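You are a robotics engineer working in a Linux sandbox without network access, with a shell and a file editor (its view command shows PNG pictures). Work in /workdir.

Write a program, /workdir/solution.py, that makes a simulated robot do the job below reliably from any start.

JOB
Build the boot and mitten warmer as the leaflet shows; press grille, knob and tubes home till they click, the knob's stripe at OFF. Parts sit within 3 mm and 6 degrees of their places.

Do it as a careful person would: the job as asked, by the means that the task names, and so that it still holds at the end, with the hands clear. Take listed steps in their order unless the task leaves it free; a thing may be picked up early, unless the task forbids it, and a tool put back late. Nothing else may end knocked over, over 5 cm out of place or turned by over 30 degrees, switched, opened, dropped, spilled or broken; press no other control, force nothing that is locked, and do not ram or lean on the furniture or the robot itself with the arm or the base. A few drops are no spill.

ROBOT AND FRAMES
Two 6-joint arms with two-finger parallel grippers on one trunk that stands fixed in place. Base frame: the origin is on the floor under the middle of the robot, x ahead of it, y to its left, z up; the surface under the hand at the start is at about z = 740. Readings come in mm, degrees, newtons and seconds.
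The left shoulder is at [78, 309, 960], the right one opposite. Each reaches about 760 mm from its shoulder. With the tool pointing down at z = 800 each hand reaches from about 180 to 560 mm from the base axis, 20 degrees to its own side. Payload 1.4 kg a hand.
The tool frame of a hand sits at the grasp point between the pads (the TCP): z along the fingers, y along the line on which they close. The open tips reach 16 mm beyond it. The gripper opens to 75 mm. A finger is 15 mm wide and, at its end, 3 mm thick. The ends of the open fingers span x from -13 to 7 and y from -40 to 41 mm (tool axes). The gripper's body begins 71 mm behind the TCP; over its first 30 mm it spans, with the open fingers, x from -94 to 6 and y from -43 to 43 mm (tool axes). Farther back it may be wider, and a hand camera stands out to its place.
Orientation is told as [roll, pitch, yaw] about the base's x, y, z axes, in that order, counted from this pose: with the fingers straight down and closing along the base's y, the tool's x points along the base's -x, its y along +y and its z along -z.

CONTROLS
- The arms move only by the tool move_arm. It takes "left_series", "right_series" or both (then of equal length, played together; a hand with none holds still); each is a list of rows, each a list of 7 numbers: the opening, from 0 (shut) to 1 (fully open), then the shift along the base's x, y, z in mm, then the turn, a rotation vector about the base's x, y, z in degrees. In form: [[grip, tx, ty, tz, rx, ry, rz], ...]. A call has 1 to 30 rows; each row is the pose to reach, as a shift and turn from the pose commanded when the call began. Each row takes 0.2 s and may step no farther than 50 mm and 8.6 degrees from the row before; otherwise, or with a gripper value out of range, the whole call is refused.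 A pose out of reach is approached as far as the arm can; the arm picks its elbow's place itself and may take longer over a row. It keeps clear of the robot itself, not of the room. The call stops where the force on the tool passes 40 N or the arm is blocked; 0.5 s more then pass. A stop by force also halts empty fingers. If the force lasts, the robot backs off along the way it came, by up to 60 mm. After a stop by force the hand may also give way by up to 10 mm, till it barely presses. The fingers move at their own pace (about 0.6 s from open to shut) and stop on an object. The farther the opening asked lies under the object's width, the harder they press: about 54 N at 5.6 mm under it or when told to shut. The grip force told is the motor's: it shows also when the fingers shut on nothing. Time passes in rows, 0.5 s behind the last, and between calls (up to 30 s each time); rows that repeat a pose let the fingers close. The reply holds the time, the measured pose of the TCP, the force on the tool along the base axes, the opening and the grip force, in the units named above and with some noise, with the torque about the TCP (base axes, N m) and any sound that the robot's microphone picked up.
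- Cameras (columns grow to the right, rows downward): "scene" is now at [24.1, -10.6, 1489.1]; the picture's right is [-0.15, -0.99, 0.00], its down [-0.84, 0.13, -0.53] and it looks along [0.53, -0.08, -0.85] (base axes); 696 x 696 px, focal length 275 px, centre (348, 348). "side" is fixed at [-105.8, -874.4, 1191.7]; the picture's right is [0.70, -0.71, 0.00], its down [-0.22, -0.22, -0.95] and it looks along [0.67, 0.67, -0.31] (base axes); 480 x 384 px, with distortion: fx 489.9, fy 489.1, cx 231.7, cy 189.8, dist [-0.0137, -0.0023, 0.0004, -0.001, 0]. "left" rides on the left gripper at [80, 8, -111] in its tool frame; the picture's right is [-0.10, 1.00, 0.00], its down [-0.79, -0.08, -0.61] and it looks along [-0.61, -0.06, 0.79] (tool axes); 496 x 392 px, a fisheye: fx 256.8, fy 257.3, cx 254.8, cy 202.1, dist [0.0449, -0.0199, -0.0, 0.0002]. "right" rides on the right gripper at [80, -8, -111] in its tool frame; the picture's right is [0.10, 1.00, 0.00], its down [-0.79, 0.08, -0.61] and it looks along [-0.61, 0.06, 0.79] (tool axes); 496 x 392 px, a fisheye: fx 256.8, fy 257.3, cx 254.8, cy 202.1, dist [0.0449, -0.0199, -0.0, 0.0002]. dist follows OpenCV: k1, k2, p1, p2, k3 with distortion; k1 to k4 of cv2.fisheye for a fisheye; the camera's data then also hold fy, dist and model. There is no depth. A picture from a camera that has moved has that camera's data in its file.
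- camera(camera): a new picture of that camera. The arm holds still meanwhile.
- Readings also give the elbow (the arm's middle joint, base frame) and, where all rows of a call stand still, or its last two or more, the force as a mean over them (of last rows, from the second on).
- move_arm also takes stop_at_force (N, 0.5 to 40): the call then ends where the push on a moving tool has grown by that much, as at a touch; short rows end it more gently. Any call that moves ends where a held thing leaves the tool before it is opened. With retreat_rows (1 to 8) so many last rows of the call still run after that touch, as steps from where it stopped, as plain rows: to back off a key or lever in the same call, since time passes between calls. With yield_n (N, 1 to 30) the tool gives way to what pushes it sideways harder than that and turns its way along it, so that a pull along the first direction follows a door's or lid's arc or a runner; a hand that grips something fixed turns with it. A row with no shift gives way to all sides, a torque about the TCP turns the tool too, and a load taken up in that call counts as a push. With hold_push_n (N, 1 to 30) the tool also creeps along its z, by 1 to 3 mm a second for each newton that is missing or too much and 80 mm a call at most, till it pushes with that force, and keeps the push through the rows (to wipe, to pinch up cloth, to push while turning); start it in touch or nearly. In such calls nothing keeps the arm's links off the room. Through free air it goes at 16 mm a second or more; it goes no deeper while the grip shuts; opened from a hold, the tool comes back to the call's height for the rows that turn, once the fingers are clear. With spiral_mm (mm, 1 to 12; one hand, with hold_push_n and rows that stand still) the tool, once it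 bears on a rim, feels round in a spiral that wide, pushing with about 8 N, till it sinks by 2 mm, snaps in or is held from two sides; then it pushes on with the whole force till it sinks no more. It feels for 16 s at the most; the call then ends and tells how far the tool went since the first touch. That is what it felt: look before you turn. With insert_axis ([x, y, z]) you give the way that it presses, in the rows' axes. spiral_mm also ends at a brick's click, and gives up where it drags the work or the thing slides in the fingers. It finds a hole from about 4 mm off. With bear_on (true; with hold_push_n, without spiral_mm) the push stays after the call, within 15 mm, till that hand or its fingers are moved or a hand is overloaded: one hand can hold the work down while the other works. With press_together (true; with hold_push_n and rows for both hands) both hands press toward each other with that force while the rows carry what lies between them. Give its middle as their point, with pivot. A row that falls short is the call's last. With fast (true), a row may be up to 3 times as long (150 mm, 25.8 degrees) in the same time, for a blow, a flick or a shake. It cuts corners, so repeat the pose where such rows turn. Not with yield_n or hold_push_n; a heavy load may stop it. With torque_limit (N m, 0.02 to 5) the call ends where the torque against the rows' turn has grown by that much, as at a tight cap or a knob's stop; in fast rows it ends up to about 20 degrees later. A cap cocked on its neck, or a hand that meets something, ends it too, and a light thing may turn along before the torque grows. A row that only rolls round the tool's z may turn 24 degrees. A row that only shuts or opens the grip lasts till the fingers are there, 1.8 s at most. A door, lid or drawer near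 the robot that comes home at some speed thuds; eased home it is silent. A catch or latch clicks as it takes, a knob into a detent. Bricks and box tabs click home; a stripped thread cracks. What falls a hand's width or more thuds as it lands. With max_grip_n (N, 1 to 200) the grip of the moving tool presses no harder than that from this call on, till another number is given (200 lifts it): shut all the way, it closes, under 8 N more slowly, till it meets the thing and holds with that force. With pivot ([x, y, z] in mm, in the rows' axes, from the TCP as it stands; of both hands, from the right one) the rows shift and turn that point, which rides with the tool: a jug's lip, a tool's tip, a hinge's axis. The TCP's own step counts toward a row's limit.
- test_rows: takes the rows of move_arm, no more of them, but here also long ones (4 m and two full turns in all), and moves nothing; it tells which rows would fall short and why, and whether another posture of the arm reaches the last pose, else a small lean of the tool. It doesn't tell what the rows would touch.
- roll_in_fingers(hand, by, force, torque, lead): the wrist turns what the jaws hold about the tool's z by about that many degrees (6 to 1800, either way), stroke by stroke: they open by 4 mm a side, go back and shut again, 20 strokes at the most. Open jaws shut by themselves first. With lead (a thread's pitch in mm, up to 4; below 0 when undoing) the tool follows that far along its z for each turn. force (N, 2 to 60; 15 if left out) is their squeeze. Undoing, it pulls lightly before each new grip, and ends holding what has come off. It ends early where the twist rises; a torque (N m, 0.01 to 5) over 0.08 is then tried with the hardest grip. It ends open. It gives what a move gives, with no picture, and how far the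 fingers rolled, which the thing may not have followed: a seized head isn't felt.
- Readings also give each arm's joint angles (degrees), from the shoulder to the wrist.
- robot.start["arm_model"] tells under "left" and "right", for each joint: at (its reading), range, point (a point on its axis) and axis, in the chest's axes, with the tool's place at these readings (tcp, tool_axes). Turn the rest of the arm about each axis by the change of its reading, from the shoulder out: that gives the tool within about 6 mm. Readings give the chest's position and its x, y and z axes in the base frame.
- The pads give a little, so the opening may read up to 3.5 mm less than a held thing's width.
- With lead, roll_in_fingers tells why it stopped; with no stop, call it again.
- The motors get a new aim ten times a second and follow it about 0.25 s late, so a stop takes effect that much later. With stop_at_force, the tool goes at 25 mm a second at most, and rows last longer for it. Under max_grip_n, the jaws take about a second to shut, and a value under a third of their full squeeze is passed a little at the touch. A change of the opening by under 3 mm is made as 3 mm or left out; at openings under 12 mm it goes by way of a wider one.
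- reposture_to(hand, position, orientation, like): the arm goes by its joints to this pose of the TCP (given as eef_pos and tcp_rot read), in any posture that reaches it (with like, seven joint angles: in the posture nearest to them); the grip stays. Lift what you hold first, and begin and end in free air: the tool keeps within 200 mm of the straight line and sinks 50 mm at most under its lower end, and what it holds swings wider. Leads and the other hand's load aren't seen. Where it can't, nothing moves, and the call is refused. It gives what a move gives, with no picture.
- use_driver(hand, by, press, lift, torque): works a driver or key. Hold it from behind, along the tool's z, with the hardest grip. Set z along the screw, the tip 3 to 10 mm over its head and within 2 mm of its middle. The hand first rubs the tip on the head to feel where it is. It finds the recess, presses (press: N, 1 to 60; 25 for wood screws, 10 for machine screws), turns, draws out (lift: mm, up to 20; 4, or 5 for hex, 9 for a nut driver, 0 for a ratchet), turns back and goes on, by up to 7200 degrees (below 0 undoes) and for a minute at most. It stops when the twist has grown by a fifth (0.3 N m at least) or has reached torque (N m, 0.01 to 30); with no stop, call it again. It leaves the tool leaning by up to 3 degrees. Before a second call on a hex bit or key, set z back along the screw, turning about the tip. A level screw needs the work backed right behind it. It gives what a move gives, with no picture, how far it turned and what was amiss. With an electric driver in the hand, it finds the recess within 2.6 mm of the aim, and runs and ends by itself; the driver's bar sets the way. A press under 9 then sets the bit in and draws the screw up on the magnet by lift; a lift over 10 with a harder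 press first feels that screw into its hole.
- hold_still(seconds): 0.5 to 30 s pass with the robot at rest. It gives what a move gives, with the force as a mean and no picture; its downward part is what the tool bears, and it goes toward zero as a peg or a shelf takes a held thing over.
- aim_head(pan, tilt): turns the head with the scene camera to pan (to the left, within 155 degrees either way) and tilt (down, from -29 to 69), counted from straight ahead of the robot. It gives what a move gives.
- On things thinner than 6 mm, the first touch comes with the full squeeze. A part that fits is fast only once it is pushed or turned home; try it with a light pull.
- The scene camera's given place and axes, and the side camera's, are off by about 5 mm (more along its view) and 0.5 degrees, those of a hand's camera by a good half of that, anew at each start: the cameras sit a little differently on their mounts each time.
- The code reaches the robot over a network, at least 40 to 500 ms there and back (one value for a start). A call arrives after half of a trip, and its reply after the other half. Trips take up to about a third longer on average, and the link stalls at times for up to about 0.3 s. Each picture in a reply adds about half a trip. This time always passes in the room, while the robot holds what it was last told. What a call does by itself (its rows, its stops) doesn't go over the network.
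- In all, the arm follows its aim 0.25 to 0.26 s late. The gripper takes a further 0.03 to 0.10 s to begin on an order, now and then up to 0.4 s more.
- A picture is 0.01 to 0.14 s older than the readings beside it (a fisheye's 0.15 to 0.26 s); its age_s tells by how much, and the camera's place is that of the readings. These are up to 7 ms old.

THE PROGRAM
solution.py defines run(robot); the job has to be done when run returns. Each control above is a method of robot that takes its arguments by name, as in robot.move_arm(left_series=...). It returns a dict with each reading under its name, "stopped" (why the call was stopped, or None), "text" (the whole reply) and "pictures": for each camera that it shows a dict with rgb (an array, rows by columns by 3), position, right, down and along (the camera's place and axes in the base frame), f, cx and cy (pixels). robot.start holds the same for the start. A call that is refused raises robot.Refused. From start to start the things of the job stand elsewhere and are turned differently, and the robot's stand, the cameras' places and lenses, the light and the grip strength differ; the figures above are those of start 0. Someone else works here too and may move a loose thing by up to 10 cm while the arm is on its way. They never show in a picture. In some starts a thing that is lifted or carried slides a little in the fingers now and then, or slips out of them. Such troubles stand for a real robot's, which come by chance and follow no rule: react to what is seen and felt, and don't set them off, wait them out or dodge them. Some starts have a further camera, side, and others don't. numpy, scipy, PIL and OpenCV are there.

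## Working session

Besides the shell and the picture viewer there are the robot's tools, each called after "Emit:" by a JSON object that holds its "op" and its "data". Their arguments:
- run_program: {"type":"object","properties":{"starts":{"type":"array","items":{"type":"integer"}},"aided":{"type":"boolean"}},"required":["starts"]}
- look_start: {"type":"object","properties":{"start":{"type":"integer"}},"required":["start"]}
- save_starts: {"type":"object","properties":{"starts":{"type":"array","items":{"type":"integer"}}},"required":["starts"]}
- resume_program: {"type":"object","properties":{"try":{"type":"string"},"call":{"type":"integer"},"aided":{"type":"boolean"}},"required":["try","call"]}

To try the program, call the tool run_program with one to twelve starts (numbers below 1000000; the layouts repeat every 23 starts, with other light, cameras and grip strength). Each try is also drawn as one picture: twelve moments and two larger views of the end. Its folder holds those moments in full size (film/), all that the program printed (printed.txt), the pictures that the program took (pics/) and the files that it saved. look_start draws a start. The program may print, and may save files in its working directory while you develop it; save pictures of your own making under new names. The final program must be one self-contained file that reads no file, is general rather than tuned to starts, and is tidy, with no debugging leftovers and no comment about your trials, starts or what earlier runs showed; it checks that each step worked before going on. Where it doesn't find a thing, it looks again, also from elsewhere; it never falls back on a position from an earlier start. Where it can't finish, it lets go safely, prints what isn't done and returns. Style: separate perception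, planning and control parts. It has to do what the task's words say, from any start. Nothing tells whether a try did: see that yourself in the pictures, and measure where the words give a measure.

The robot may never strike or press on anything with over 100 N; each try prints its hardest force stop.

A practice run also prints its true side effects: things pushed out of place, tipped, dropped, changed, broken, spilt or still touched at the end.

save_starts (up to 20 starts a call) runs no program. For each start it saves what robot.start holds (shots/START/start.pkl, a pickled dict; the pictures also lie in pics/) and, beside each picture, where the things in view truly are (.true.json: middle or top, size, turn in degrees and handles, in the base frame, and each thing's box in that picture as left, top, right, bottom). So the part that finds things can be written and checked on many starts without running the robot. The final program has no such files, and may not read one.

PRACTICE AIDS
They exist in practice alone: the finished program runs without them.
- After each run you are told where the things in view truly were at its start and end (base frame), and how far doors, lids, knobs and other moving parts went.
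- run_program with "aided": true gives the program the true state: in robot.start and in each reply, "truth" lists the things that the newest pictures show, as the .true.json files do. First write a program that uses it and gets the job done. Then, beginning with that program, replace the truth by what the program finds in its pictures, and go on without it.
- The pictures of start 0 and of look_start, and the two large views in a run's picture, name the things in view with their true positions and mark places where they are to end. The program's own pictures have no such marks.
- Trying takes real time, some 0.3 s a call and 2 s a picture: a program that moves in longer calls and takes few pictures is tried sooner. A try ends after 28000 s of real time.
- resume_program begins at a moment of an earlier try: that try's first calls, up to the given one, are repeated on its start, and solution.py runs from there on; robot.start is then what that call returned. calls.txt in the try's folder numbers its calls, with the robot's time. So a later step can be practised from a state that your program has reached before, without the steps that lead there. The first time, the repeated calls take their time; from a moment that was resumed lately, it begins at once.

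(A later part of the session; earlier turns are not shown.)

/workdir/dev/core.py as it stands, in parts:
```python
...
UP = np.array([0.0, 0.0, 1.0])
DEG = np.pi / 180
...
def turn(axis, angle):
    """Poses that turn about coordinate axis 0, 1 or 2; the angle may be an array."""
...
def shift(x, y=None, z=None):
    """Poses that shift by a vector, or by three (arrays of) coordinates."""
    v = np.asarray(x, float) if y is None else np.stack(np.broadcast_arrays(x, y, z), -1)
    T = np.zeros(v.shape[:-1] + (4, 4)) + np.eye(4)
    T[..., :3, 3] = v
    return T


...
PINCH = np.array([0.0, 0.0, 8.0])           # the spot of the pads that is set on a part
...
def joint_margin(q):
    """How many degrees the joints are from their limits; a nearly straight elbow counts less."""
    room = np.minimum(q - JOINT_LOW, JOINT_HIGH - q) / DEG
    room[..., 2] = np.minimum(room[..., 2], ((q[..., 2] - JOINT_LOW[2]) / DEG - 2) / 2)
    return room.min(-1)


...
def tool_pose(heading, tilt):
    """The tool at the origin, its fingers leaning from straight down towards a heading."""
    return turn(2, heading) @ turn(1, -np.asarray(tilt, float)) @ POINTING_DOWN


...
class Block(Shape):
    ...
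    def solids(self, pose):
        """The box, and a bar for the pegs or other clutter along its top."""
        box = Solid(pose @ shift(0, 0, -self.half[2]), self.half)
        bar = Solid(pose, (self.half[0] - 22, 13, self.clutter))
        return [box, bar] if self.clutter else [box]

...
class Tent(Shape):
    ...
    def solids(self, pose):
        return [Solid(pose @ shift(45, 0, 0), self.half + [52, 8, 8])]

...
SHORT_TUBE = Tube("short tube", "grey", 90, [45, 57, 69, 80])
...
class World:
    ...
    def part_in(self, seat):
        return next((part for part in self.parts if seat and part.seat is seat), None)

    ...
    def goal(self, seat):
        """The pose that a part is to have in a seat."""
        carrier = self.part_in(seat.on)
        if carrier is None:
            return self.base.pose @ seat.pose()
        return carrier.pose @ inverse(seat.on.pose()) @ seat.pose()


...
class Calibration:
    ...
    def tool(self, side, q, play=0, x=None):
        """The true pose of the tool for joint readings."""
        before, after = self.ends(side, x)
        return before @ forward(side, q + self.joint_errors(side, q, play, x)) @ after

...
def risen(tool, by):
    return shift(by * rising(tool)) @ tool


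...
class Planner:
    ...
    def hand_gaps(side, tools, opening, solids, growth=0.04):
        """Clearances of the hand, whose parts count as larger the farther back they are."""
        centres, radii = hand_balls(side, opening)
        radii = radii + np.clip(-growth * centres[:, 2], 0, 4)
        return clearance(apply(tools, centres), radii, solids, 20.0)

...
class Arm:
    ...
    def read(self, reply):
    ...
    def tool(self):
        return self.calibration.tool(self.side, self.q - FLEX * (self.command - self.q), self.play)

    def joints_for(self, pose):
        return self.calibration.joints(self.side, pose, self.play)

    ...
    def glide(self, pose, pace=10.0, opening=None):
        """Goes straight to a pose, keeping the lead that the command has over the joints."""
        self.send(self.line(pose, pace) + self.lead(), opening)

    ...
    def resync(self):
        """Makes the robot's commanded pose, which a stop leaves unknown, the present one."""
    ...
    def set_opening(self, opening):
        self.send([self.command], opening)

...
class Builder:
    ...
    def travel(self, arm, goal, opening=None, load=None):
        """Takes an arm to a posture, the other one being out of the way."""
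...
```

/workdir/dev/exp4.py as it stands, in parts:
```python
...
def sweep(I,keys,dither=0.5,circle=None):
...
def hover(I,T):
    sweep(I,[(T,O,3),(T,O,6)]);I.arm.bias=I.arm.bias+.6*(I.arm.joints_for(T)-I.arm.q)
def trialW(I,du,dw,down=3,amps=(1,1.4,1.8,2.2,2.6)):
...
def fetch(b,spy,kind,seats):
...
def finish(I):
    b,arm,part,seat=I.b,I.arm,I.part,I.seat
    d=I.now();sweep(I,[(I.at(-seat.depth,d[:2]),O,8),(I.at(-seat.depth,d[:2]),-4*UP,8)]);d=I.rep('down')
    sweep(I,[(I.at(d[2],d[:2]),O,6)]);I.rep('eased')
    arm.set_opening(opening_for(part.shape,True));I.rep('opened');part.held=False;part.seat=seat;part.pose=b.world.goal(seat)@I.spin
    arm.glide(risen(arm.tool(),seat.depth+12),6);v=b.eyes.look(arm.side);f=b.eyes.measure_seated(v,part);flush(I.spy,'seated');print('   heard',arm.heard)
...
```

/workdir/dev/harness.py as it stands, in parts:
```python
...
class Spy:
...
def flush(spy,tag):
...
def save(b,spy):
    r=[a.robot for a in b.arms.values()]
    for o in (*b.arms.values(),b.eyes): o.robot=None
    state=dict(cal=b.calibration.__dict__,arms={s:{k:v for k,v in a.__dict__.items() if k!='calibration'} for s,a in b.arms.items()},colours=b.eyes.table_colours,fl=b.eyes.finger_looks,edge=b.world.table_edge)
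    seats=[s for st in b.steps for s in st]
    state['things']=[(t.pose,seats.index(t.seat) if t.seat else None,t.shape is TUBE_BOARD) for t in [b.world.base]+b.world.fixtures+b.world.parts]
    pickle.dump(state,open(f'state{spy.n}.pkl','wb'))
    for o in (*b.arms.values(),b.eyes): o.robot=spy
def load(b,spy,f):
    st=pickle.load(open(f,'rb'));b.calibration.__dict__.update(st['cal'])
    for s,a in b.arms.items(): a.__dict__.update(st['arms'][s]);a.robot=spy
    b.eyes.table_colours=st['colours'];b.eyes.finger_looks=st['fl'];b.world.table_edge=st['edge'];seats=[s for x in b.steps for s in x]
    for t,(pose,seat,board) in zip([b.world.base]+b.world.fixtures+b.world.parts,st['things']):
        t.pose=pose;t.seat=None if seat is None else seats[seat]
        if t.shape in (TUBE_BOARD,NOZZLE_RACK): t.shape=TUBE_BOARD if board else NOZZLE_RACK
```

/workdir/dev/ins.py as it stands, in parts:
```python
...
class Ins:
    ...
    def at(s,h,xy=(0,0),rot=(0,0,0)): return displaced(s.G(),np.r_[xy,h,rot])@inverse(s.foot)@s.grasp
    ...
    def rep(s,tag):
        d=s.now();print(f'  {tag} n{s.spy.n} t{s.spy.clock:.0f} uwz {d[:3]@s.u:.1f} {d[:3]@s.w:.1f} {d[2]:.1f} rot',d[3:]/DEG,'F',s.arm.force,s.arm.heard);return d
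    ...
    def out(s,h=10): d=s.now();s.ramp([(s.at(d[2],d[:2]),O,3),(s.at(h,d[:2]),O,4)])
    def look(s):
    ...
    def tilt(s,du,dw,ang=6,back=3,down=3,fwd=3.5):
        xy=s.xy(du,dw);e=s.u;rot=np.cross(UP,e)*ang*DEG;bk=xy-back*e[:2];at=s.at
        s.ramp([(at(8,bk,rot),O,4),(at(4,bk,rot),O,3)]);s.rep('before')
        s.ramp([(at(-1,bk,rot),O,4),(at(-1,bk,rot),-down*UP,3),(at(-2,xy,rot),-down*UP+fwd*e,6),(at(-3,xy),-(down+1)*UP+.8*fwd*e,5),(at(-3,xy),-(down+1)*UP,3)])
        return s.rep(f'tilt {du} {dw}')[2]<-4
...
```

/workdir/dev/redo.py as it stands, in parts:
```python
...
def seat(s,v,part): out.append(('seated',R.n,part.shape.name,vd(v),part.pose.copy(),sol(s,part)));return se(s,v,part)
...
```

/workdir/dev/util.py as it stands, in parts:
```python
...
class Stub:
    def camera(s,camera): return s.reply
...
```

```bash
cd /workdir; cat dev/harness.py dev/ins.py dev/exp4.py build.py dev/util.py
```

```text
# ---------------- development harness ----------------
import pickle,time,sys,traceback
np.set_printoptions(precision=1,suppress=True,linewidth=220)
class Spy:
    def __init__(s,robot):
        s.robot=robot;s.start=robot.start;s.Refused=robot.Refused;s.n=0;s.f=open('calls.pkl','wb');pickle.dump(('start',{},robot.start),s.f);s.clock=0;s.last=robot.start
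    def __getattr__(s,name):
        def call(**kw):
            r=getattr(s.robot,name)(**kw);s.n+=1;pickle.dump((name,kw,r),s.f);s.f.flush()
            if 'clock' in r: s.clock=r['clock'];s.last=r
            if name=='move_arm' and (r['stopped'] or r.get('heard') or 'spiral_mm' in kw):
                print('   TEXT',s.n,r['stopped'],[l for l in r['text'].split('\n') if not l.startswith(('left_','right_','chest','head','clock'))])
            return r
        return call
FITS=[]
_fit=fit_pose
def fit_pose(views,shape,start,prior,*a,**k):
    f=_fit(views,shape,start,prior,*a,**k)
    FITS.append((views[-1],shape,start,f,views[-1].pose.copy()));return f
def flush(spy,tag):
    by={}
    for v,*rest in FITS: by.setdefault(id(v),(v,[]))[1].append(rest)
    for j,(v,l) in enumerate(by.values()):
        im=cv2.resize((255*(np.clip(v.rgb,0,255)/255.)**.75).astype(np.uint8)[:,:,::-1],None,fx=2,fy=2,interpolation=cv2.INTER_CUBIC);keep=v.pose
        for shape,st,f,pose in l:
            v.pose=pose
            for T,col in ((st,(0,0,255)),(f.pose,(0,255,0))):
                for u in v.pixels(shape.outline(T,v.eye)[0]):
                    if abs(u).max()<3000: cv2.circle(im,tuple(int(x) for x in np.round((u+.5)*2-.5)),0,col,-1)
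            print(f"   fit {getattr(shape,'name',type(shape).__name__)} sup {f.support:.2f} vis {f.visible:.2f} moved",difference(st,f.pose)*[1,1,1,57.3,57.3,57.3])
        v.pose=keep
        cv2.imwrite(f'v{spy.n:03d}_{j}_{tag}.jpg',im if v.fisheye is None else im[::-1,::-1],[1,90])
    FITS.clear()
def show(T): return f"{origin(T)} lean {lean_of(T)/DEG:.1f} hd {heading_of(T)/DEG:.0f}"
def save(b,spy):
    r=[a.robot for a in b.arms.values()]
    for o in (*b.arms.values(),b.eyes): o.robot=None
    state=dict(cal=b.calibration.__dict__,arms={s:{k:v for k,v in a.__dict__.items() if k!='calibration'} for s,a in b.arms.items()},colours=b.eyes.table_colours,fl=b.eyes.finger_looks,edge=b.world.table_edge)
    seats=[s for st in b.steps for s in st]
    state['things']=[(t.pose,seats.index(t.seat) if t.seat else None,t.shape is TUBE_BOARD) for t in [b.world.base]+b.world.fixtures+b.world.parts]
    pickle.dump(state,open(f'state{spy.n}.pkl','wb'))
    for o in (*b.arms.values(),b.eyes): o.robot=spy
def load(b,spy,f):
    st=pickle.load(open(f,'rb'));b.calibration.__dict__.update(st['cal'])
    for s,a in b.arms.items(): a.__dict__.update(st['arms'][s]);a.robot=spy
    b.eyes.table_colours=st['colours'];b.eyes.finger_looks=st['fl'];b.world.table_edge=st['edge'];seats=[s for x in b.steps for s in x]
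    for t,(pose,seat,board) in zip([b.world.base]+b.world.fixtures+b.world.parts,st['things']):
        t.pose=pose;t.seat=None if seat is None else seats[seat]
        if t.shape in (TUBE_BOARD,NOZZLE_RACK): t.shape=TUBE_BOARD if board else NOZZLE_RACK
O=np.zeros(3)
class Ins:
    def __init__(s,b,spy,arm,part,seat,grasp,spin=np.eye(4)):
        s.__dict__.update(b=b,spy=spy,arm=arm,part=part,seat=seat,grasp=grasp,spin=spin,foot=shift(0,0,-part.shape.length/2))
        u=unit(np.cross(s.at(0)[:3,1],UP));s.u=u*np.sign(u@s.at(0)[:3,0]);s.w=np.cross(UP,s.u)
    def G(s): return shift(0,0,s.seat.depth)@s.b.world.goal(s.seat)@s.spin@s.foot
    def at(s,h,xy=(0,0),rot=(0,0,0)): return displaced(s.G(),np.r_[xy,h,rot])@inverse(s.foot)@s.grasp
    def now(s): return difference(s.G(),s.arm.tool()@inverse(s.grasp)@s.foot)
    def pt(s): return origin(s.arm.tool()@inverse(s.grasp)@s.foot)
    def rep(s,tag):
        d=s.now();print(f'  {tag} n{s.spy.n} t{s.spy.clock:.0f} uwz {d[:3]@s.u:.1f} {d[:3]@s.w:.1f} {d[2]:.1f} rot',d[3:]/DEG,'F',s.arm.force,s.arm.heard);return d
    def xy(s,du,dw): return (du*s.u+dw*s.w)[:2]
    def ramp(s,keys):
        arm=s.arm;q=[arm.command[None]]
        for T,F,n in keys: q.append(np.linspace(q[-1][-1],arm.joints_for(T)+arm.pushing(F,s.pt()),n+1)[1:])
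        arm.send(np.concatenate(q[1:]))
    def out(s,h=10): d=s.now();s.ramp([(s.at(d[2],d[:2]),O,3),(s.at(h,d[:2]),O,4)])
    def look(s):
        b,arm,part=s.b,s.arm,s.part
        b.calibration.doubt_base(1,.3);v=b.eyes.look(arm.side)
        g=b.eyes.measure_held(v,part,arm.tool(),s.grasp)
        if s.seat.on:
            c=b.world.part_in(s.seat.on);part.pose=arm.tool()@inverse(g if g is not None else s.grasp);f=b.eyes.measure_seated(v,c)
            if f.support>.5: c.pose=f.pose
        flush(s.spy,'held')
        if g is None: print('NOT SEEN IN HAND')
        else: print('  in hand change',difference(inverse(s.grasp),inverse(g))*[1,1,1,57.3,57.3,57.3]);s.grasp=g
    def builtin(s,push=8,r=5):
        arm=s.arm;t=s.spy.clock
        rep=s.spy.move_arm(**{arm.side+'_series':[[0,0,0,0,0,0,0]]*3},hold_push_n=push,spiral_mm=r,insert_axis=[0,0,-1]);arm.read(rep);arm.heard+=[rep['heard']] if rep.get('heard') else []
        s.rep('spiral');arm.resync();s.rep('resynced')
    def tilt(s,du,dw,ang=6,back=3,down=3,fwd=3.5):
        xy=s.xy(du,dw);e=s.u;rot=np.cross(UP,e)*ang*DEG;bk=xy-back*e[:2];at=s.at
        s.ramp([(at(8,bk,rot),O,4),(at(4,bk,rot),O,3)]);s.rep('before')
        s.ramp([(at(-1,bk,rot),O,4),(at(-1,bk,rot),-down*UP,3),(at(-2,xy,rot),-down*UP+fwd*e,6),(at(-3,xy),-(down+1)*UP+.8*fwd*e,5),(at(-3,xy),-(down+1)*UP,3)])
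        return s.rep(f'tilt {du} {dw}')[2]<-4
def putdown(b,spy,arm,part,move,grasp):
    b.travel(arm,arm.joints_for(risen(move.goal@grasp,25)),None,(part,grasp))
    v=b.eyes.look(arm.side);g=b.eyes.measure_held(v,part,arm.tool(),grasp);flush(spy,'relay')
    if g is not None: grasp=g
    T=move.goal@grasp;arm.glide(risen(T,4),6);arm.settle(risen(T,3),1);arm.glide(risen(T,-2),2)
    part.pose=arm.tool()@inverse(grasp);print('  put down',show(part.pose));part.pose=move.goal
    arm.set_opening(opening_for(part.shape));part.held=False;arm.glide(risen(T,30),8)
AD=np.array([1,1,-1,1,1,1])*DEG
def sweep(I,keys,dither=0.5,circle=None):
    arm=I.arm;q=[arm.command[None]]
    for T,F,n in keys: q.append(np.linspace(q[-1][-1],arm.joints_for(T)+arm.pushing(F,I.pt())+arm.bias,n+1)[1:])
    q=np.concatenate(q[1:]);n=len(q);env=np.clip(np.arange(n)[::-1]/3,0,1)
    q=q+dither*(env*(-1)**np.arange(n))[:,None]*AD
    if circle:
        a=np.arange(n)*2*np.pi/6;env=np.clip(np.arange(n)[::-1]/2,0,1)
        q=q+np.array([arm.pushing(circle*e*np.array([np.cos(x),np.sin(x),0]),I.pt()) for x,e in zip(a,env)])
    arm.send(q)
def hover(I,T):
    sweep(I,[(T,O,3),(T,O,6)]);I.arm.bias=I.arm.bias+.6*(I.arm.joints_for(T)-I.arm.q)
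def trialW(I,du,dw,down=3,amps=(1,1.4,1.8,2.2,2.6)):
    xy=I.xy(du,dw);hover(I,I.at(7,xy))
    sweep(I,[(I.at(-1,xy),O,6),(I.at(-1,xy),-down*UP,5)]);d=I.rep(f'TRIAL {du} {dw} touch');d0=d
    if d[2]<-3: return 'direct'
    for a in amps:
        sweep(I,[(I.at(-1,xy),-down*UP,14)],0,a);d=I.rep(f'    circle {a}')
        if d[2]<-3: return f'circle {a}'
        if np.linalg.norm(d[:2]-xy)>6: break
    return None
def fingerpress(b,spy,arm,part,opening,forces,tilt=8):
    top=part.pose@shift(0,0,part.shape.length/2);best=None
    for hd in np.arange(-90,91,15):
        T=shift(origin(top))@tool_pose(hd*DEG,-tilt*DEG)@shift(0,0,-16)
        q=arm.joints_for(T);m=joint_margin(q)
        g=b.planner.hand_gaps(arm.side,T[None],opening,b.world.solids([part]))[0]
        c=min(m,25)+min(g,10)-abs(q[5])/DEG/10
        if best is None or c>best[0]: best=(c,T,m)
    T=best[1];print('  press pose margin',best[2],arm.joints_for(T)/DEG)
    b.travel(arm,arm.joints_for(shift(0,0,15)@T),opening)
    class P: pass
    P.arm=arm;P.pt=lambda:origin(top)
    hover(P,shift(0,0,8)@T);sweep(P,[(shift(0,0,-1)@T,O,6),(shift(0,0,-1)@T,-3*UP,4)])
    arm.heard.clear()
    for F in forces:
        try: sweep(P,[(T,-F*UP,3)],0)
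        except Blocked as e: print(e);arm.resync();break
        d=difference(T,arm.tool());print(f'  fpress {F} n{spy.n}',d[:3],d[3:]/DEG,'F',arm.force,arm.heard)
        if arm.heard: break
    sweep(P,[(T,O,4),(shift(0,0,15)@T,O,4)],0);print('   after',arm.heard)
    return T,P
def fetch(b,spy,kind,seats):
    while True:
        parts=[p for p in b.world.loose(kind) if p.pose is not None]
        (c,m),p=min(((b.planner.next_move(p,seats),p) for p in parts),key=lambda x:x[0][0])
        print(f'== n{spy.n} t{spy.clock:.0f}',p.shape.name,m.side,'cost',round(c,1),'lean',180-lean_of(m.start@m.grasp)/DEG,180-lean_of(m.goal@m.grasp)/DEG,'pinch',origin(m.grasp@shift(PINCH)),m.seat and m.seat.spot)
        arm=b.arms[m.side];g=b.pick(p,m);flush(spy,'pick');print('  width',arm.width)
        if m.seat: break
        putdown(b,spy,arm,p,m,g)
    I=Ins(b,spy,arm,p,m.seat,g,inverse(b.world.goal(m.seat))@m.goal);arm.bias=np.zeros(6)
    b.travel(arm,arm.joints_for(I.at(12)),None,(p,g));hover(I,I.at(9));I.look();hover(I,I.at(9));return I
def finish(I):
    b,arm,part,seat=I.b,I.arm,I.part,I.seat
    d=I.now();sweep(I,[(I.at(-seat.depth,d[:2]),O,8),(I.at(-seat.depth,d[:2]),-4*UP,8)]);d=I.rep('down')
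    sweep(I,[(I.at(d[2],d[:2]),O,6)]);I.rep('eased')
    arm.set_opening(opening_for(part.shape,True));I.rep('opened');part.held=False;part.seat=seat;part.pose=b.world.goal(seat)@I.spin
    arm.glide(risen(arm.tool(),seat.depth+12),6);v=b.eyes.look(arm.side);f=b.eyes.measure_seated(v,part);flush(I.spy,'seated');print('   heard',arm.heard)
def series(I,offs):
    res=[]
    for du,dw in offs:
        res.append((du,dw,trialW(I,du,dw),list(I.arm.heard)));I.arm.heard.clear();I.out()
    print('RESULTS',res);I.look()
    for k in range(6):
        if trialW(I,0,0): break
        I.out();I.look()
        if I.tilt(0,0): break
        I.out()
    finish(I)
def run(robot):
    spy=Spy(robot);b=Builder(spy);load(b,spy,'/workdir/runs/013_start21/state117.pkl')
    offs=((0,0),(2.5,0),(-2.5,0),(0,2.5),(0,-2.5),(3,3),(-3,-3))
    for st in (4,6):
        I=fetch(b,spy,b.steps[st][0].kind,b.steps[st]);series(I,offs);save(b,spy);arm=I.arm
        T,P=fingerpress(b,spy,arm,I.part,20,(6,9,12,14,16,18,20,22,24,26,28,30));save(b,spy)
        # lateral load
        arm.set_opening(45);T2=shift(0,0,-10)@T;hover(P,shift(0,0,8)@T);sweep(P,[(T2,O,5)],0);e=unit(T[:3,1]*[1,1,0]);arm.heard.clear()
        for F in (1,2,3,4,5,6):
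            sweep(P,[(shift(6.5*e)@T2,F*e,3)],0);print(f'  side {F}',difference(T2,arm.tool())[:3]@e,arm.force@e,arm.heard)
            if arm.heard: break
        sweep(P,[(T2,O,5),(shift(0,0,15)@T,O,5)],0)
        if arm.heard: fingerpress(b,spy,arm,I.part,20,(6,9,12,14,16,18,20,22,24,26,28,30))
        save(b,spy)
        J=fetch(b,spy,b.steps[st+1][0].kind,[s for s in b.steps[st+1] if s.on is I.seat]);series(J,offs);save(b,spy)
import glob,sys
src=''.join(open(f).read() for f in sorted(glob.glob('/workdir/src/[a-z]_*.py')))
open('/workdir/dev/core.py','w').write(src)
if len(sys.argv)>1:
    extra='' if sys.argv[1]=='final' else ''.join(open(f).read() for f in ['/workdir/dev/harness.py']+sys.argv[1:])
    open('/workdir/solution.py','w').write(src+extra)
import sys,os,pickle,json,glob,time
sys.path.insert(0,'/workdir/dev')
from core import *
np.set_printoptions(precision=2,suppress=True,linewidth=220)
def truth(i):
    th={}
    for f in glob.glob(f'/workdir/shots/{i}/pics/*.true.json'):
        for t in json.load(open(f))['things']: th[(t['name'],tuple(t['centre']))]=t
    return list(th.values())
def tpose(t):
    T=shift(t['centre'])@turn(2,t['yaw']*DEG)
    return T@turn(0,t["tilt"]*DEG) if t['tilt'] else T
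def told(c):
    T=shift(c['position']);T[:3,:3]=Rotation.from_matrix(np.array([c['right'],c['down'],c['along']]).T).as_matrix();return T
def rq(r,side): return np.radians(np.array(r[side+'_joint angles'])[[0,1,3,4,5,6]])
def start(i): return pickle.load(open(f'/workdir/shots/{i}/start.pkl','rb'))
def oldlog(f):
    log=pickle.load(open(f,'rb'));last=None;out=[];prev=None
    for kind,side,p,R,r in log:
        if kind in('move','start'): prev=last;last=r
        else: out.append((side,r['pictures'][side],last,prev))
    return out
def canvas(view,S=2,gamma=.75):
    im=(255*(np.clip(view.rgb,0,255)/255.)**gamma).astype(np.uint8)[:,:,::-1].copy()
    return cv2.resize(im,None,fx=S,fy=S,interpolation=cv2.INTER_CUBIC)
def dots(im,view,P,col,S=2,r=0):
    for u in view.pixels(P):
        if abs(u).max()<3000: cv2.circle(im,tuple(int(v) for v in np.round((u+.5)*S-.5)),r,col,-1)
def tile(ims,cols,out):
    h=max(i.shape[0] for i in ims);w=max(i.shape[1] for i in ims)
    S=np.zeros((h*((len(ims)+cols-1)//cols),w*cols,3),np.uint8)
    for k,i in enumerate(ims): S[k//cols*h:k//cols*h+i.shape[0],k%cols*w:k%cols*w+i.shape[1]]=i
    cv2.imwrite(out,S)
SH={'fan impeller':IMPELLER,'fan grille':GRILLE,'timer knob':KNOB,'charcoal cartridge':CARTRIDGE,'short air tube':SHORT_TUBE,'long air tube':LONG_TUBE,'mitten nozzle':MITTEN,'boot nozzle':BOOT,'blower base':BASE,'tube board':TUBE_BOARD,'nozzle rack':NOZZLE_RACK}
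def tshape(t):
    s=SH[t['name']];T=tpose(t)
    if isinstance(s,Block): T[2,3]=s.top
    return s,T
def calls(run):
    f=open(f'/workdir/runs/{run}/calls.pkl','rb');out=[]
    while True:
        try: out.append(pickle.load(f))
        except EOFError: return out
class Stub:
    def camera(s,camera): return s.reply
def replay(run,until=10**9):
    """yields n, builder, camera name, view for all pictures of a run (base and calibration only)"""
    C=calls(run);r=Stub();r.start=C[0][2];b=Builder(r)
    for n,(name,kw,rep) in enumerate(C[1:until],1):
        if name=='camera':
            r.reply=rep;v=b.eyes.look(kw['camera']);yield n,b,kw['camera'],v
        else:
            for s in MIRROR:
                if s+'_series' in kw: b.arms[s].read(rep)
def crop(v,P,half,S=6):
    u=v.pixels(np.array(P,float));x,y=int(u[0]),int(u[1])
    return lambda im: cv2.copyMakeBorder(im,half*S,half*S,half*S,half*S,0)[y*S:(y+2*half)*S,x*S:(x+2*half)*S][::-1,::-1]
```

```bash
cd /workdir; ls start0/pics view runs | head -80; cat runs/014_start21/printed.txt | grep -v "circle\|TRIAL\|fit " | head -150
```

```text
runs:
003_start21
004_start21
004_start8
005_start21
006_start21
007_start21
008_start21
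009_start21
009_start4
010_start21
010_start4
011_start21
011_start4
012_start21
013_start21
014_start21

start0/pics:
000_left.json
000_left.png
000_right.json
000_right.png
000_scene.json
000_scene.png
000_side.json
000_side.png

view:
a.png
b.png
m0.png
m1.png
s0.png
s1.png
s10.png
s11.png
s12.png
s13.png
s14.png
s15.png
s16.png
s17.png
s18.png
s19.png
s2.png
s20.png
s21.png
s22.png
s3.png
s4.png
s5.png
s6.png
s7.png
s8.png
s9.png
== n0 t0 short tube left cost 3.7 lean 48.61817740314231 42.0 pinch [ 0.  0. 12.] (-37.0, 38.0)
  width 30.8
  in hand change [-6.6  0.6  7.9 -0.7 -0.1 -0.6]
  in hand change [ 0.7 -0.1  3.2  0.   2.8 -0. ]
  down n56 t671 uwz 2.9 -0.3 -17.5 rot [ 0.1  0.1 -0.1] F [-0.9 -0.2  5.6] []
  eased n57 t673 uwz 3.9 -0.5 -17.1 rot [-0.3  0.3  0.1] F [-0.5 -1.1 -1. ] []
  opened n58 t674 uwz 4.0 0.1 -16.7 rot [-0.3  0.3 -0.1] F [-0.3  0.4 -0.3] []
   heard []
  press pose margin 5.274694796963483 [19.5 60.2 38.4 82.7 81.4 95.9]
  fpress 6 n64 [ 6.3 -0.6  0.5] [ 0.3 -1.7  0. ] F [ 4.6 -1.6  5.5] []
  fpress 9 n65 [ 7.5  0.5 -0.1] [ 0.5 -2.1 -0.1] F [ 2.5 -1.2  8. ] []
  fpress 12 n66 [8.1 0.9 0.3] [ 0.7 -2.3 -0. ] F [ 3.6 -0.5 11.8] []
  fpress 14 n67 [ 6.8  0.7 -0.2] [ 1.  -2.3 -0.2] F [-11.7   5.9   9.7] []
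  fpress 16 n68 [8.6 1.  0.5] [ 1.  -2.6 -0.4] F [ 2.4 -0.3 15.7] []
  fpress 18 n69 [8.5 0.4 0.8] [ 1.  -2.7 -0.4] F [ 6.1 -1.9 17.6] []
  fpress 20 n70 [8.6 1.2 0.7] [ 1.2 -2.6 -0.3] F [-4.9  0.7 18.4] []
  fpress 22 n71 [9.2 1.8 1. ] [ 1.5 -2.8 -0.4] F [-2.9  0.4 20.3] []
  fpress 24 n72 [ 8.1  2.4 -0.6] [ 1.6 -2.7 -0.4] F [ 5.  -2.9 24.1] []
  fpress 26 n73 [ 8.2  2.4 -0.5] [ 2.1 -2.5 -0.4] F [-5.4  0.6 23.1] []
  fpress 28 n74 [ 8.4  2.3 -0.3] [ 2.1 -2.9 -0.5] F [ 3.4 -2.9 28.3] []
  fpress 30 n75 [ 7.8  2.5 -5.3] [ 2.6 -2.2 -0.7] F [-3.6 -0.4 26.9] []
   after []
  side 1 9.841666175204793 -15.563915550064998 []
  side 2 13.731952463539736 -1.0884003134271387 []
  side 3 15.738870790746153 12.840376367360179 []
  side 4 15.917928444541111 -13.75961518290177 []
  side 5 16.276575884481968 -4.541709620692233 []
  side 6 16.236702024838085 -2.9305944187866277 []
== n86 t720 mitten nozzle right cost 3.0 lean 35.17099894204074 35.00000000000003 pinch [  0.   0. -11.] (-37.0, 38.0)
  width 33.6
  in hand change [-1.  -0.2 -1.1 -0.3  0.8  0.2]
  in hand change [-0.4 -0.1 -0.1  0.5  3.8 -0.5]
  down n133 t840 uwz 8.4 0.4 -16.7 rot [ 0.3  0.  -0.1] F [0.9 1.5 3.4] []
  eased n134 t842 uwz 7.9 1.8 -16.1 rot [ 0.3 -0.2 -0.2] F [-7.2 -5.2 -1. ] []
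  opened n135 t843 uwz 7.7 1.5 -14.8 rot [ 0.3 -0.2 -0.3] F [-1.1 -0.5  0.1] []
   heard []
== n137 t845 long tube left cost 3.3 lean 48.08717425398649 42.0 pinch [0.  0.  0.5] (-111.0, 38.0)
  width 30.8
NOT SEEN IN HAND
RESULTS [(0, 0, 'direct', []), (2.5, 0, 'direct', []), (-2.5, 0, 'direct', []), (0, 2.5, 'direct', []), (0, -2.5, 'direct', []), (3, 3, 'direct', []), (-3, -3, 'direct', [])]
  in hand change [-9.2 -0.2  6.3  0.1 -2.9  0.1]
  in hand change [-1.3 -2.   8.2 -0.2  2.5  0. ]
  before n184 t958 uwz -5.8 -2.5 -0.2 rot [6.2 0.6 0.2] F [ 4.7  0.  -0.5] []
  tilt 0 0 n185 t963 uwz 0.3 -3.6 -8.8 rot [0.8 0.8 0. ] F [ 0.5 -1.1  2.1] []
  down n186 t967 uwz 4.5 -0.9 -8.8 rot [-1.3 -0.3  0.5] F [-0.1 -0.1  6.2] []
  eased n187 t968 uwz 6.7 0.6 -5.4 rot [-1.2 -0.4  0.3] F [-2.8  0.1  0.5] []
   TEXT 188 None ["left joints allow a turn about the tool's z of: [220.0, -20.0]", 'heard: thud']
  opened n188 t970 uwz 6.4 0.5 -5.7 rot [-1.1 -0.4  0.4] F [-0.4  0.3  0.1] ['thud']
   heard ['thud']
  press pose margin 8.15724668750743 [ 11.3  45.7  55.   79.8  81.5 102.8]
  fpress 6 n194 [ -4.2   6.  -22.2] [2.8 2.3 0.1] F [-8.6  1.6 -2.1] []
  fpress 9 n195 [ -6.8  10.4 -33.9] [4.3 3.4 0.2] F [ 1.5 -0.2  1.3] []
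  fpress 12 n196 [ -8.4  15.1 -45.1] [5.8 4.4 0.5] F [-4.3 -0.1 -0.8] []
  fpress 14 n197 [ -9.1  18.  -52.2] [7.  5.  0.5] F [-3.1  0.5  0.1] []
  fpress 16 n198 [ -9.   21.8 -58.6] [8.2 5.1 0.7] F [ 8.  -2.6  1.3] []
  fpress 18 n199 [-11.3  24.8 -67.8] [9.4 6.2 0.7] F [-6.9  1.1 -0.2] []
  fpress 20 n200 [-10.6  26.3 -72.3] [9.7 6.2 1.1] F [ 8.5 -1.1  0.8] []
  fpress 22 n201 [-13.   30.1 -81.8] [11.2  7.2  1. ] F [-2.3 -0.1 -0.6] []
  fpress 24 n202 [-11.9  32.6 -87.5] [12.1  7.2  1.2] F [ 1.2 -0.4  1.5] []
  fpress 26 n203 [-13.6  36.2 -95.5] [13.4  7.8  1.2] F [ 7.7 -1.1  0.3] []
  fpress 28 n204 [ -15.5   39.6 -103.1] [14.3  8.   1.8] F [0.7 0.  0.8] []
  fpress 30 n205 [ -16.3   41.9 -109.3] [15.3  8.6  1.8] F [-11.2   2.4   0.4] []
   after []
  side 1 13.456578501651009 -4.3999999999956 []
  side 2 18.564877030741876 -4.4999999999955 []
  side 3 26.171401199844272 10.999999999988999 []
  side 4 32.05393117202027 -3.5999999999964 []
  side 5 38.8168567094528 -3.5999999999964 []
  side 6 45.700407718152064 7.099999999992899 []
== n216 t1015 boot nozzle right cost 2.8 lean 45.038133422858124 45.0 pinch [ 0.   0.  -0.3] (-111.0, 38.0)
  width 44.0
  in hand change [ 0.1  0.  -0.6 -0.  -2.6 -0. ]
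RESULTS [(0, 0, 'direct', []), (2.5, 0, 'direct', []), (-2.5, 0, 'direct', []), (0, 2.5, 'direct', []), (0, -2.5, 'direct', []), (3, 3, 'direct', []), (-3, -3, 'direct', [])]
  in hand change [ 0.  -0.   0.2 -0.1 -0.   0.1]
  down n255 t1108 uwz 34.6 2.0 -48.1 rot [-3.7  3.9 -0.4] F [3.5 2.9 0.9] []
  eased n256 t1110 uwz 36.2 3.0 -51.8 rot [-0.3  0.3 -0.2] F [ 7.   6.4 -0.1] []
  opened n257 t1111 uwz 36.5 3.3 -51.2 rot [-0.4  0.2 -0.3] F [ 2.3  2.  -0.2] []
   TEXT 258 None ["right joints allow a turn about the tool's z of: [120.0, -120.0]", 'heard: thud, thud, thud']
   heard ['thud, thud, thud']
```

View /workdir/start0/pics/000_scene.png

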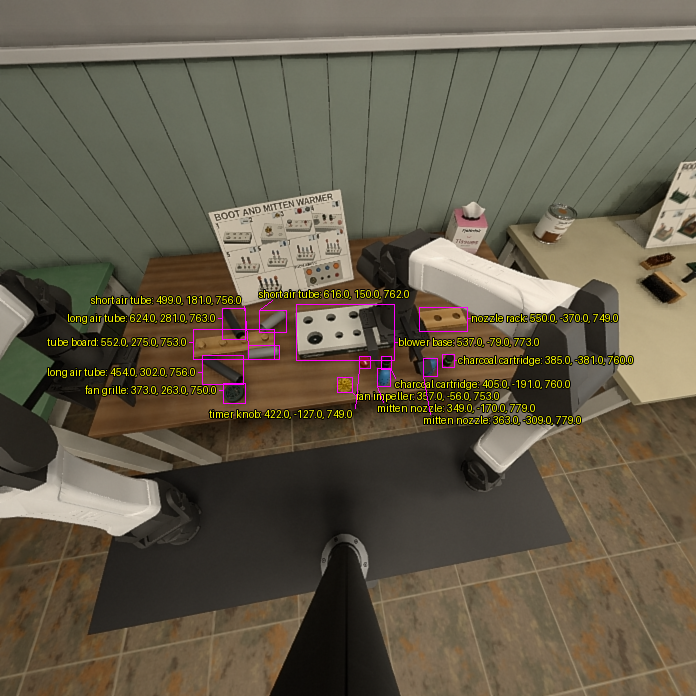

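```bash
cd /workdir; python - <<'E'
import re
s=open('dev/exp4.py').read()
s=s[:s.index('def series')]
open('dev/exp4lib.py','w').write(s)
E
cat > dev/exp5.py <<'E'
def truths(spy,b,cam,name='tube'):
    r=spy.camera(camera=cam)
    for t in r.get('truth') or []:
        if name in t['name']: print('   TRUTH',t['name'],t['centre'],'tilt',t['tilt'],'yaw',t['yaw'])
def regrasp(b,spy,arm,part,seat,tilt=5,below=14):
    G=b.world.goal(seat);best=None
    for hd in np.arange(-180,180,7.5):
        spin=turn(2,hd*DEG);g=shift(0,0,part.shape.length/2-below)@tool_pose(0,tilt*DEG)@shift(-PINCH)
        T=G@spin@g;q=arm.joints_for(T);m=min(joint_margin(q),joint_margin(arm.joints_for(shift(0,0,30)@T)))
        if m<1: continue
        gap=b.planner.hand_gaps(arm.side,T[None],46,b.world.solids([part]))[0]
        c=min(m,25)+min(gap,10)-abs(q[5])/DEG/10
        if best is None or c>best[0]: best=(c,spin,g,m)
    _,spin,g,m=best;T=G@spin@g;print('  regrasp margin',m,arm.joints_for(T)/DEG)
    arm.bias=np.zeros(6)
    I=Ins(b,spy,arm,part,seat,g,spin);d=seat.depth
    b.travel(arm,arm.joints_for(I.at(-d+32)),55);hover(I,I.at(-d+30));b.eyes.look(arm.side);flush(spy,'re')
    sweep(I,[(I.at(-d),O,8),(I.at(-d),O,5)]);I.rep('at tube');arm.set_opening(0);I.rep('shut');print('  width',arm.width)
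    truths(spy,b,arm.side)
    return I
def press(I,forces=(6,9,12,15,18,21,24,27,30)):
    arm=I.arm;d=I.seat.depth;arm.heard.clear()
    for F in forces:
        try: sweep(I,[(I.at(-d),-F*UP,3),(I.at(-d),-F*UP,3)],0.3)
        except Blocked as e: print(e);arm.resync();break
        I.rep(f'press {F}')
        if arm.heard: break
    truths(I.spy,I.b,arm.side)
    ok=bool(arm.heard)
    sweep(I,[(I.at(-d),O,6)],.3);I.rep('eased');truths(I.spy,I.b,arm.side)
    return ok
def run(robot):
    spy=Spy(robot);b=Builder(spy);load(b,spy,'/workdir/runs/014_start21/state60.pkl')
    for a in b.arms.values(): a.bias=np.zeros(6);a.heard=[]
    arm=b.arms['left'];seat=b.steps[4][0];part=b.world.part_in(seat)
    truths(spy,b,'scene')
    I=regrasp(b,spy,arm,part,seat);save(b,spy)
    ok=press(I)
    d=seat.depth
    if not ok:
        for xy in ((3,0),(-3,0),(0,3),(0,-3)):
            I.at0=I.at
            xy=I.xy(*xy)
            arm.heard.clear()
            try: sweep(I,[(I.at(-d,xy),-10*UP,3),(I.at(-d,xy),-28*UP,6),(I.at(-d,xy),-28*UP,3)],0.3)
            except Blocked as e: print(e);arm.resync()
            I.rep(f'press at {xy}');truths(spy,b,'left');ok=bool(arm.heard)
            sweep(I,[(I.at(-d),O,6)],.3)
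            if ok: break
    if ok:
        arm.heard.clear()
        for F in (2,4,6,8,10,13,16,20):
            sweep(I,[(I.at(-d),F*UP,3)],0);I.rep(f'pull {F}')
            if arm.heard: break
        truths(spy,b,'left')
        if arm.heard: press(I)
        arm.heard.clear()
        for e in (I.u,I.w):
            for F in (1,2,3,4,5,6):
                sweep(I,[(I.at(-d),F*e,3)],0);I.rep(f'side {F}')
                if arm.heard: break
            truths(spy,b,'left')
            if arm.heard: press(I);arm.heard.clear()
            sweep(I,[(I.at(-d),O,6)],.3)
    arm.set_opening(46);arm.glide(risen(arm.tool(),35),6);save(b,spy)
    I=fetch(b,spy,SHORT_TUBE,[b.steps[4][1]]);truths(spy,b,I.arm.side)
    for k in range(6):
        if trialW(I,0,0): break
        I.out();I.look()
        if I.tilt(0,0): break
        I.out()
    finish(I);save(b,spy)
    I=regrasp(b,spy,I.arm,I.part,I.seat);press(I)
    I.arm.set_opening(46);I.arm.glide(risen(I.arm.tool(),35),6);save(b,spy)
E
python build.py dev/ins.py dev/exp4lib.py dev/exp5.py; sed -n 280,290p runs/014_start21/calls.txt | cut -c1-150
```

```text
280 663.9 s move_arm
281 667.4 s move_arm
282 671.3 s move_arm
283 673.2 s move_arm
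284 674.3 s move_arm
285 676.2 s move_arm
286 676.4 s camera
287 680.4 s move_arm
288 682.9 s move_arm
289 685.6 s move_arm
290 686.9 s move_arm
```

Emit:
{"op": "resume_program", "data": {"try": "014_start21", "call": 286, "aided": true}}

```text
start 21: the program crashed; ended at 677 s after 1 calls; force stops 0; side effects: none; picture: runs/015_start21/film.png
truly, at the start (base frame, mm): blower base middle [468.0, 27.0, 773.0], turned -89.0 degrees; fan impeller middle [366.0, 245.0, 753.0], turned 126.0 degrees; charcoal cartridge middle [408.0, -286.0, 760.0], turned 120.0 degrees; charcoal cartridge middle [368.0, -208.0, 760.0], turned 153.0 degrees; boot nozzle middle [511.0, -431.0, 774.0], turned 22.0 degrees; mitten nozzle middle [458.0, -214.0, 779.0], turned 103.0 degrees; mitten nozzle middle [633.0, -355.0, 779.0], turned 157.0 degrees; boot nozzle middle [411.0, -456.0, 774.0], turned -68.0 degrees; long air tube middle [385.0, 457.0, 756.0], turned -180.0 degrees; short air tube middle [498.0, 268.0, 762.0], turned 48.0 degrees; short air tube middle [627.0, 210.0, 762.0], turned -132.0 degrees; long air tube middle [709.0, 363.0, 756.0], turned -17.0 degrees; fan grille middle [366.0, 358.0, 750.0], turned 93.0 degrees; timer knob middle [578.0, -476.0, 749.0], turned 158.0 degrees; nozzle rack middle [550.0, -270.0, 749.0], turned -90.0 degrees; tube board middle [569.0, 341.0, 753.0], turned -93.0 degrees
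truly, at the end (base frame, mm): blower base middle [468.0, 27.0, 773.0], turned -89.0 degrees; fan impeller middle [366.0, 245.0, 753.0], turned 126.0 degrees; charcoal cartridge middle [408.0, -286.0, 760.0], turned 120.0 degrees; charcoal cartridge middle [368.0, -208.0, 760.0], turned 153.0 degrees; boot nozzle middle [511.0, -431.0, 774.0], turned 22.0 degrees; mitten nozzle middle [458.0, -214.0, 779.0], turned 103.0 degrees; mitten nozzle middle [633.0, -355.0, 779.0], turned 157.0 degrees; boot nozzle middle [411.0, -456.0, 774.0], turned -68.0 degrees; long air tube middle [385.0, 457.0, 756.0], turned -180.0 degrees; short air tube middle [498.0, 268.0, 762.0], turned 48.0 degrees; short air tube middle [505.0, 65.0, 821.0], turned 8.0 degrees; long air tube middle [709.0, 363.0, 756.0], turned -17.0 degrees; fan grille middle [366.0, 358.0, 750.0], turned 93.0 degrees; timer knob middle [435.0, -78.0, 805.0], turned -89.0 degrees; tube board middle [569.0, 341.0, 753.0], turned -93.0 degrees; leaflet middle [839.0, 178.0, 873.0], turned -103.0 degrees
   TRUTH long air tube [385.0, 457.0, 756.0] tilt 90 yaw -180.0
   TRUTH short air tube [498.0, 268.0, 762.0] tilt 82 yaw 48.0
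   TRUTH short air tube [505.0, 65.0, 821.0] tilt 0 yaw 8.0
   TRUTH long air tube [709.0, 363.0, 756.0] tilt 90 yaw -17.0
   TRUTH tube board [569.0, 341.0, 753.0] tilt 0 yaw -93.0
Traceback (most recent call last):
  File "solution.py", line 1982, in run
    I=regrasp(b,spy,arm,part,seat);save(b,spy)
  File "solution.py", line 1959, in regrasp
    _,spin,g,m=best;T=G@spin@g;print('  regrasp margin',m,arm.joints_for(T)/DEG)
    ^^^^^^^^^^
TypeError: cannot unpack non-iterable NoneType object
```

```bash
cd /workdir; python - <<'E'
s=open('dev/exp5.py').read()
s=s.replace("""    for hd in np.arange(-180,180,7.5):
""","""    for hd,tilt in itertools.product(np.arange(-180,180,7.5),range(-20,41,5)):
""").replace("c=min(m,25)+min(gap,10)-abs(q[5])/DEG/10","c=min(m,10)+min(gap,10)-abs(q[5])/DEG/20-abs(tilt)/3").replace("best=(c,spin,g,m)","best=(c,spin,g,(m,tilt))").replace("(6,9,12,15,18,21,24,27,30)","(6,9,12,15,18,21,24,27,30,33,36)")
open('dev/exp5.py','w').write(s)
E
python build.py dev/ins.py dev/exp4lib.py dev/exp5.py
```

```text
(no output)
```

Emit:
{"op": "resume_program", "data": {"try": "014_start21", "call": 286, "aided": true}}

```text
start 21: the program ran to its end; ended at 826 s after 90 calls; force stops 0; side effects: none; picture: runs/016_start21/film.png
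truly, at the start (base frame, mm): blower base middle [468.0, 27.0, 773.0], turned -89.0 degrees; fan impeller middle [366.0, 245.0, 753.0], turned 126.0 degrees; charcoal cartridge middle [408.0, -286.0, 760.0], turned 120.0 degrees; charcoal cartridge middle [368.0, -208.0, 760.0], turned 153.0 degrees; boot nozzle middle [511.0, -431.0, 774.0], turned 22.0 degrees; mitten nozzle middle [458.0, -214.0, 779.0], turned 103.0 degrees; mitten nozzle middle [633.0, -355.0, 779.0], turned 157.0 degrees; boot nozzle middle [411.0, -456.0, 774.0], turned -68.0 degrees; long air tube middle [385.0, 457.0, 756.0], turned -180.0 degrees; short air tube middle [498.0, 268.0, 762.0], turned 48.0 degrees; short air tube middle [627.0, 210.0, 762.0], turned -132.0 degrees; long air tube middle [709.0, 363.0, 756.0], turned -17.0 degrees; fan grille middle [366.0, 358.0, 750.0], turned 93.0 degrees; timer knob middle [578.0, -476.0, 749.0], turned 158.0 degrees; nozzle rack middle [550.0, -270.0, 749.0], turned -90.0 degrees; tube board middle [569.0, 341.0, 753.0], turned -93.0 degrees
truly, at the end (base frame, mm): blower base middle [474.0, 40.0, 773.0], turned -86.0 degrees; fan impeller middle [366.0, 245.0, 753.0], turned 126.0 degrees; charcoal cartridge middle [408.0, -286.0, 760.0], turned 120.0 degrees; charcoal cartridge middle [368.0, -208.0, 760.0], turned 153.0 degrees; boot nozzle middle [511.0, -431.0, 774.0], turned 22.0 degrees; mitten nozzle middle [458.0, -214.0, 779.0], turned 103.0 degrees; mitten nozzle middle [633.0, -355.0, 779.0], turned 157.0 degrees; boot nozzle middle [411.0, -456.0, 774.0], turned -68.0 degrees; long air tube middle [385.0, 457.0, 756.0], turned -180.0 degrees; short air tube middle [489.0, 43.0, 811.0], turned 58.0 degrees; short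 air tube middle [509.0, 79.0, 820.0], turned 9.0 degrees; long air tube middle [709.0, 363.0, 756.0], turned -17.0 degrees; fan grille middle [366.0, 358.0, 750.0], turned 93.0 degrees; timer knob middle [446.0, -67.0, 805.0], turned -86.0 degrees; nozzle rack middle [550.0, -270.0, 749.0], turned -90.0 degrees; tube board middle [569.0, 341.0, 753.0], turned -93.0 degrees
 rot [-0.7 -1.8  1. ] F [-0.2 -0.6  8.3] []
  eased n65 t784 uwz -2.7 -3.8 -4.4 rot [-0.3 -1.   0.9] F [ 0.5  0.  -1.5] []
  opened n66 t785 uwz -2.6 -3.7 -4.6 rot [-0.2 -0.9  0.9] F [-0.2  0.6 -1.2] []
   fit short tube sup 0.00 vis 0.00 moved [0. 0. 0. 0. 0. 0.]
   heard []
  regrasp margin (np.float64(13.672110840192762), 25) [33.4 53.3 55.7 47.5 88.3 -1.3]
   fit Plate sup 0.70 vis 0.41 moved [3.1 8.1 1.  0.2 0.2 2. ]
  at tube n72 t798 uwz -0.7 1.6 -18.8 rot [-0.1  0.2 -0.2] F [-1.7  0.8  0.4] []
  shut n73 t799 uwz -0.7 1.1 -19.9 rot [-0.1  0.  -0.1] F [ 2.7 -1.1 -0.1] []
  width 0.0
   TRUTH long air tube [385.0, 457.0, 756.0] tilt 90 yaw -180.0
   TRUTH short air tube [485.0, 17.0, 811.0] tilt 90 yaw 91.0
   TRUTH short air tube [509.0, 79.0, 820.0] tilt 0 yaw 9.0
   TRUTH long air tube [709.0, 363.0, 756.0] tilt 90 yaw -17.0
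   TRUTH tube board [569.0, 341.0, 753.0] tilt 0 yaw -93.0
  press 6 n75 t801 uwz 13.5 -0.3 -34.7 rot [ 1.9  2.3 -0.1] F [0.9 0.1 3.6] []
  press 9 n76 t803 uwz 13.0 -0.6 -34.0 rot [ 1.8  2.  -0.2] F [ 3.1 -2.9  5.1] []
  press 12 n77 t805 uwz 12.4 -1.6 -33.8 rot [ 1.9  1.8 -0.2] F [ 4.5 -2.9  8.9] []
  press 15 n78 t807 uwz 11.1 -1.6 -34.1 rot [ 2.1  2.  -0.1] F [ 1.2 -2.3 12.2] []
  press 18 n79 t809 uwz 32.3 2.7 -65.0 rot [ 4.1  5.6 -0.4] F [-0.6  0.3 10.3] []
  press 21 n80 t811 uwz 32.1 2.7 -64.4 rot [ 4.2  5.6 -0.4] F [-0.7 -0.9 10.6] []
  press 24 n81 t813 uwz 31.9 2.5 -64.1 rot [ 4.4  5.5 -0.3] F [ 0.3 -2.3 14.6] []
  press 27 n82 t815 uwz 31.5 2.4 -63.9 rot [ 4.4  5.4 -0.2] F [-3.9  1.2 15.2] []
  press 30 n83 t816 uwz 31.3 2.0 -63.6 rot [ 4.8  5.1 -0.2] F [-2.3  0.1 18.9] []
  press 33 n84 t818 uwz 33.1 4.2 -64.2 rot [ 4.6  5.4 -0.6] F [-0.2 -0.5 22.3] []
  press 36 n85 t820 uwz 33.3 3.3 -64.4 rot [ 4.8  5.4 -0.5] F [-1.6 -0.9 25.8] []
   TRUTH long air tube [385.0, 457.0, 756.0] tilt 90 yaw -180.0
   TRUTH short air tube [489.0, 43.0, 811.0] tilt 90 yaw 58.0
   TRUTH short air tube [509.0, 79.0, 820.0] tilt 0 yaw 9.0
   TRUTH long air tube [709.0, 363.0, 756.0] tilt 90 yaw -17.0
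   TRUTH tube board [569.0, 341.0, 753.0] tilt 0 yaw -93.0
  eased n87 t822 uwz 0.9 5.3 -24.3 rot [ 0.5  0.5 -0.5] F [12.1 -8.5  0.1] []
   TRUTH long air tube [385.0, 457.0, 756.0] tilt 90 yaw -180.0
   TRUTH short air tube [489.0, 43.0, 811.0] tilt 90 yaw 58.0
   TRUTH short air tube [509.0, 79.0, 820.0] tilt 0 yaw 9.0
   TRUTH long air tube [709.0, 363.0, 756.0] tilt 90 yaw -17.0
   TRUTH tube board [569.0, 341.0, 753.0] tilt 0 yaw -93.0
```

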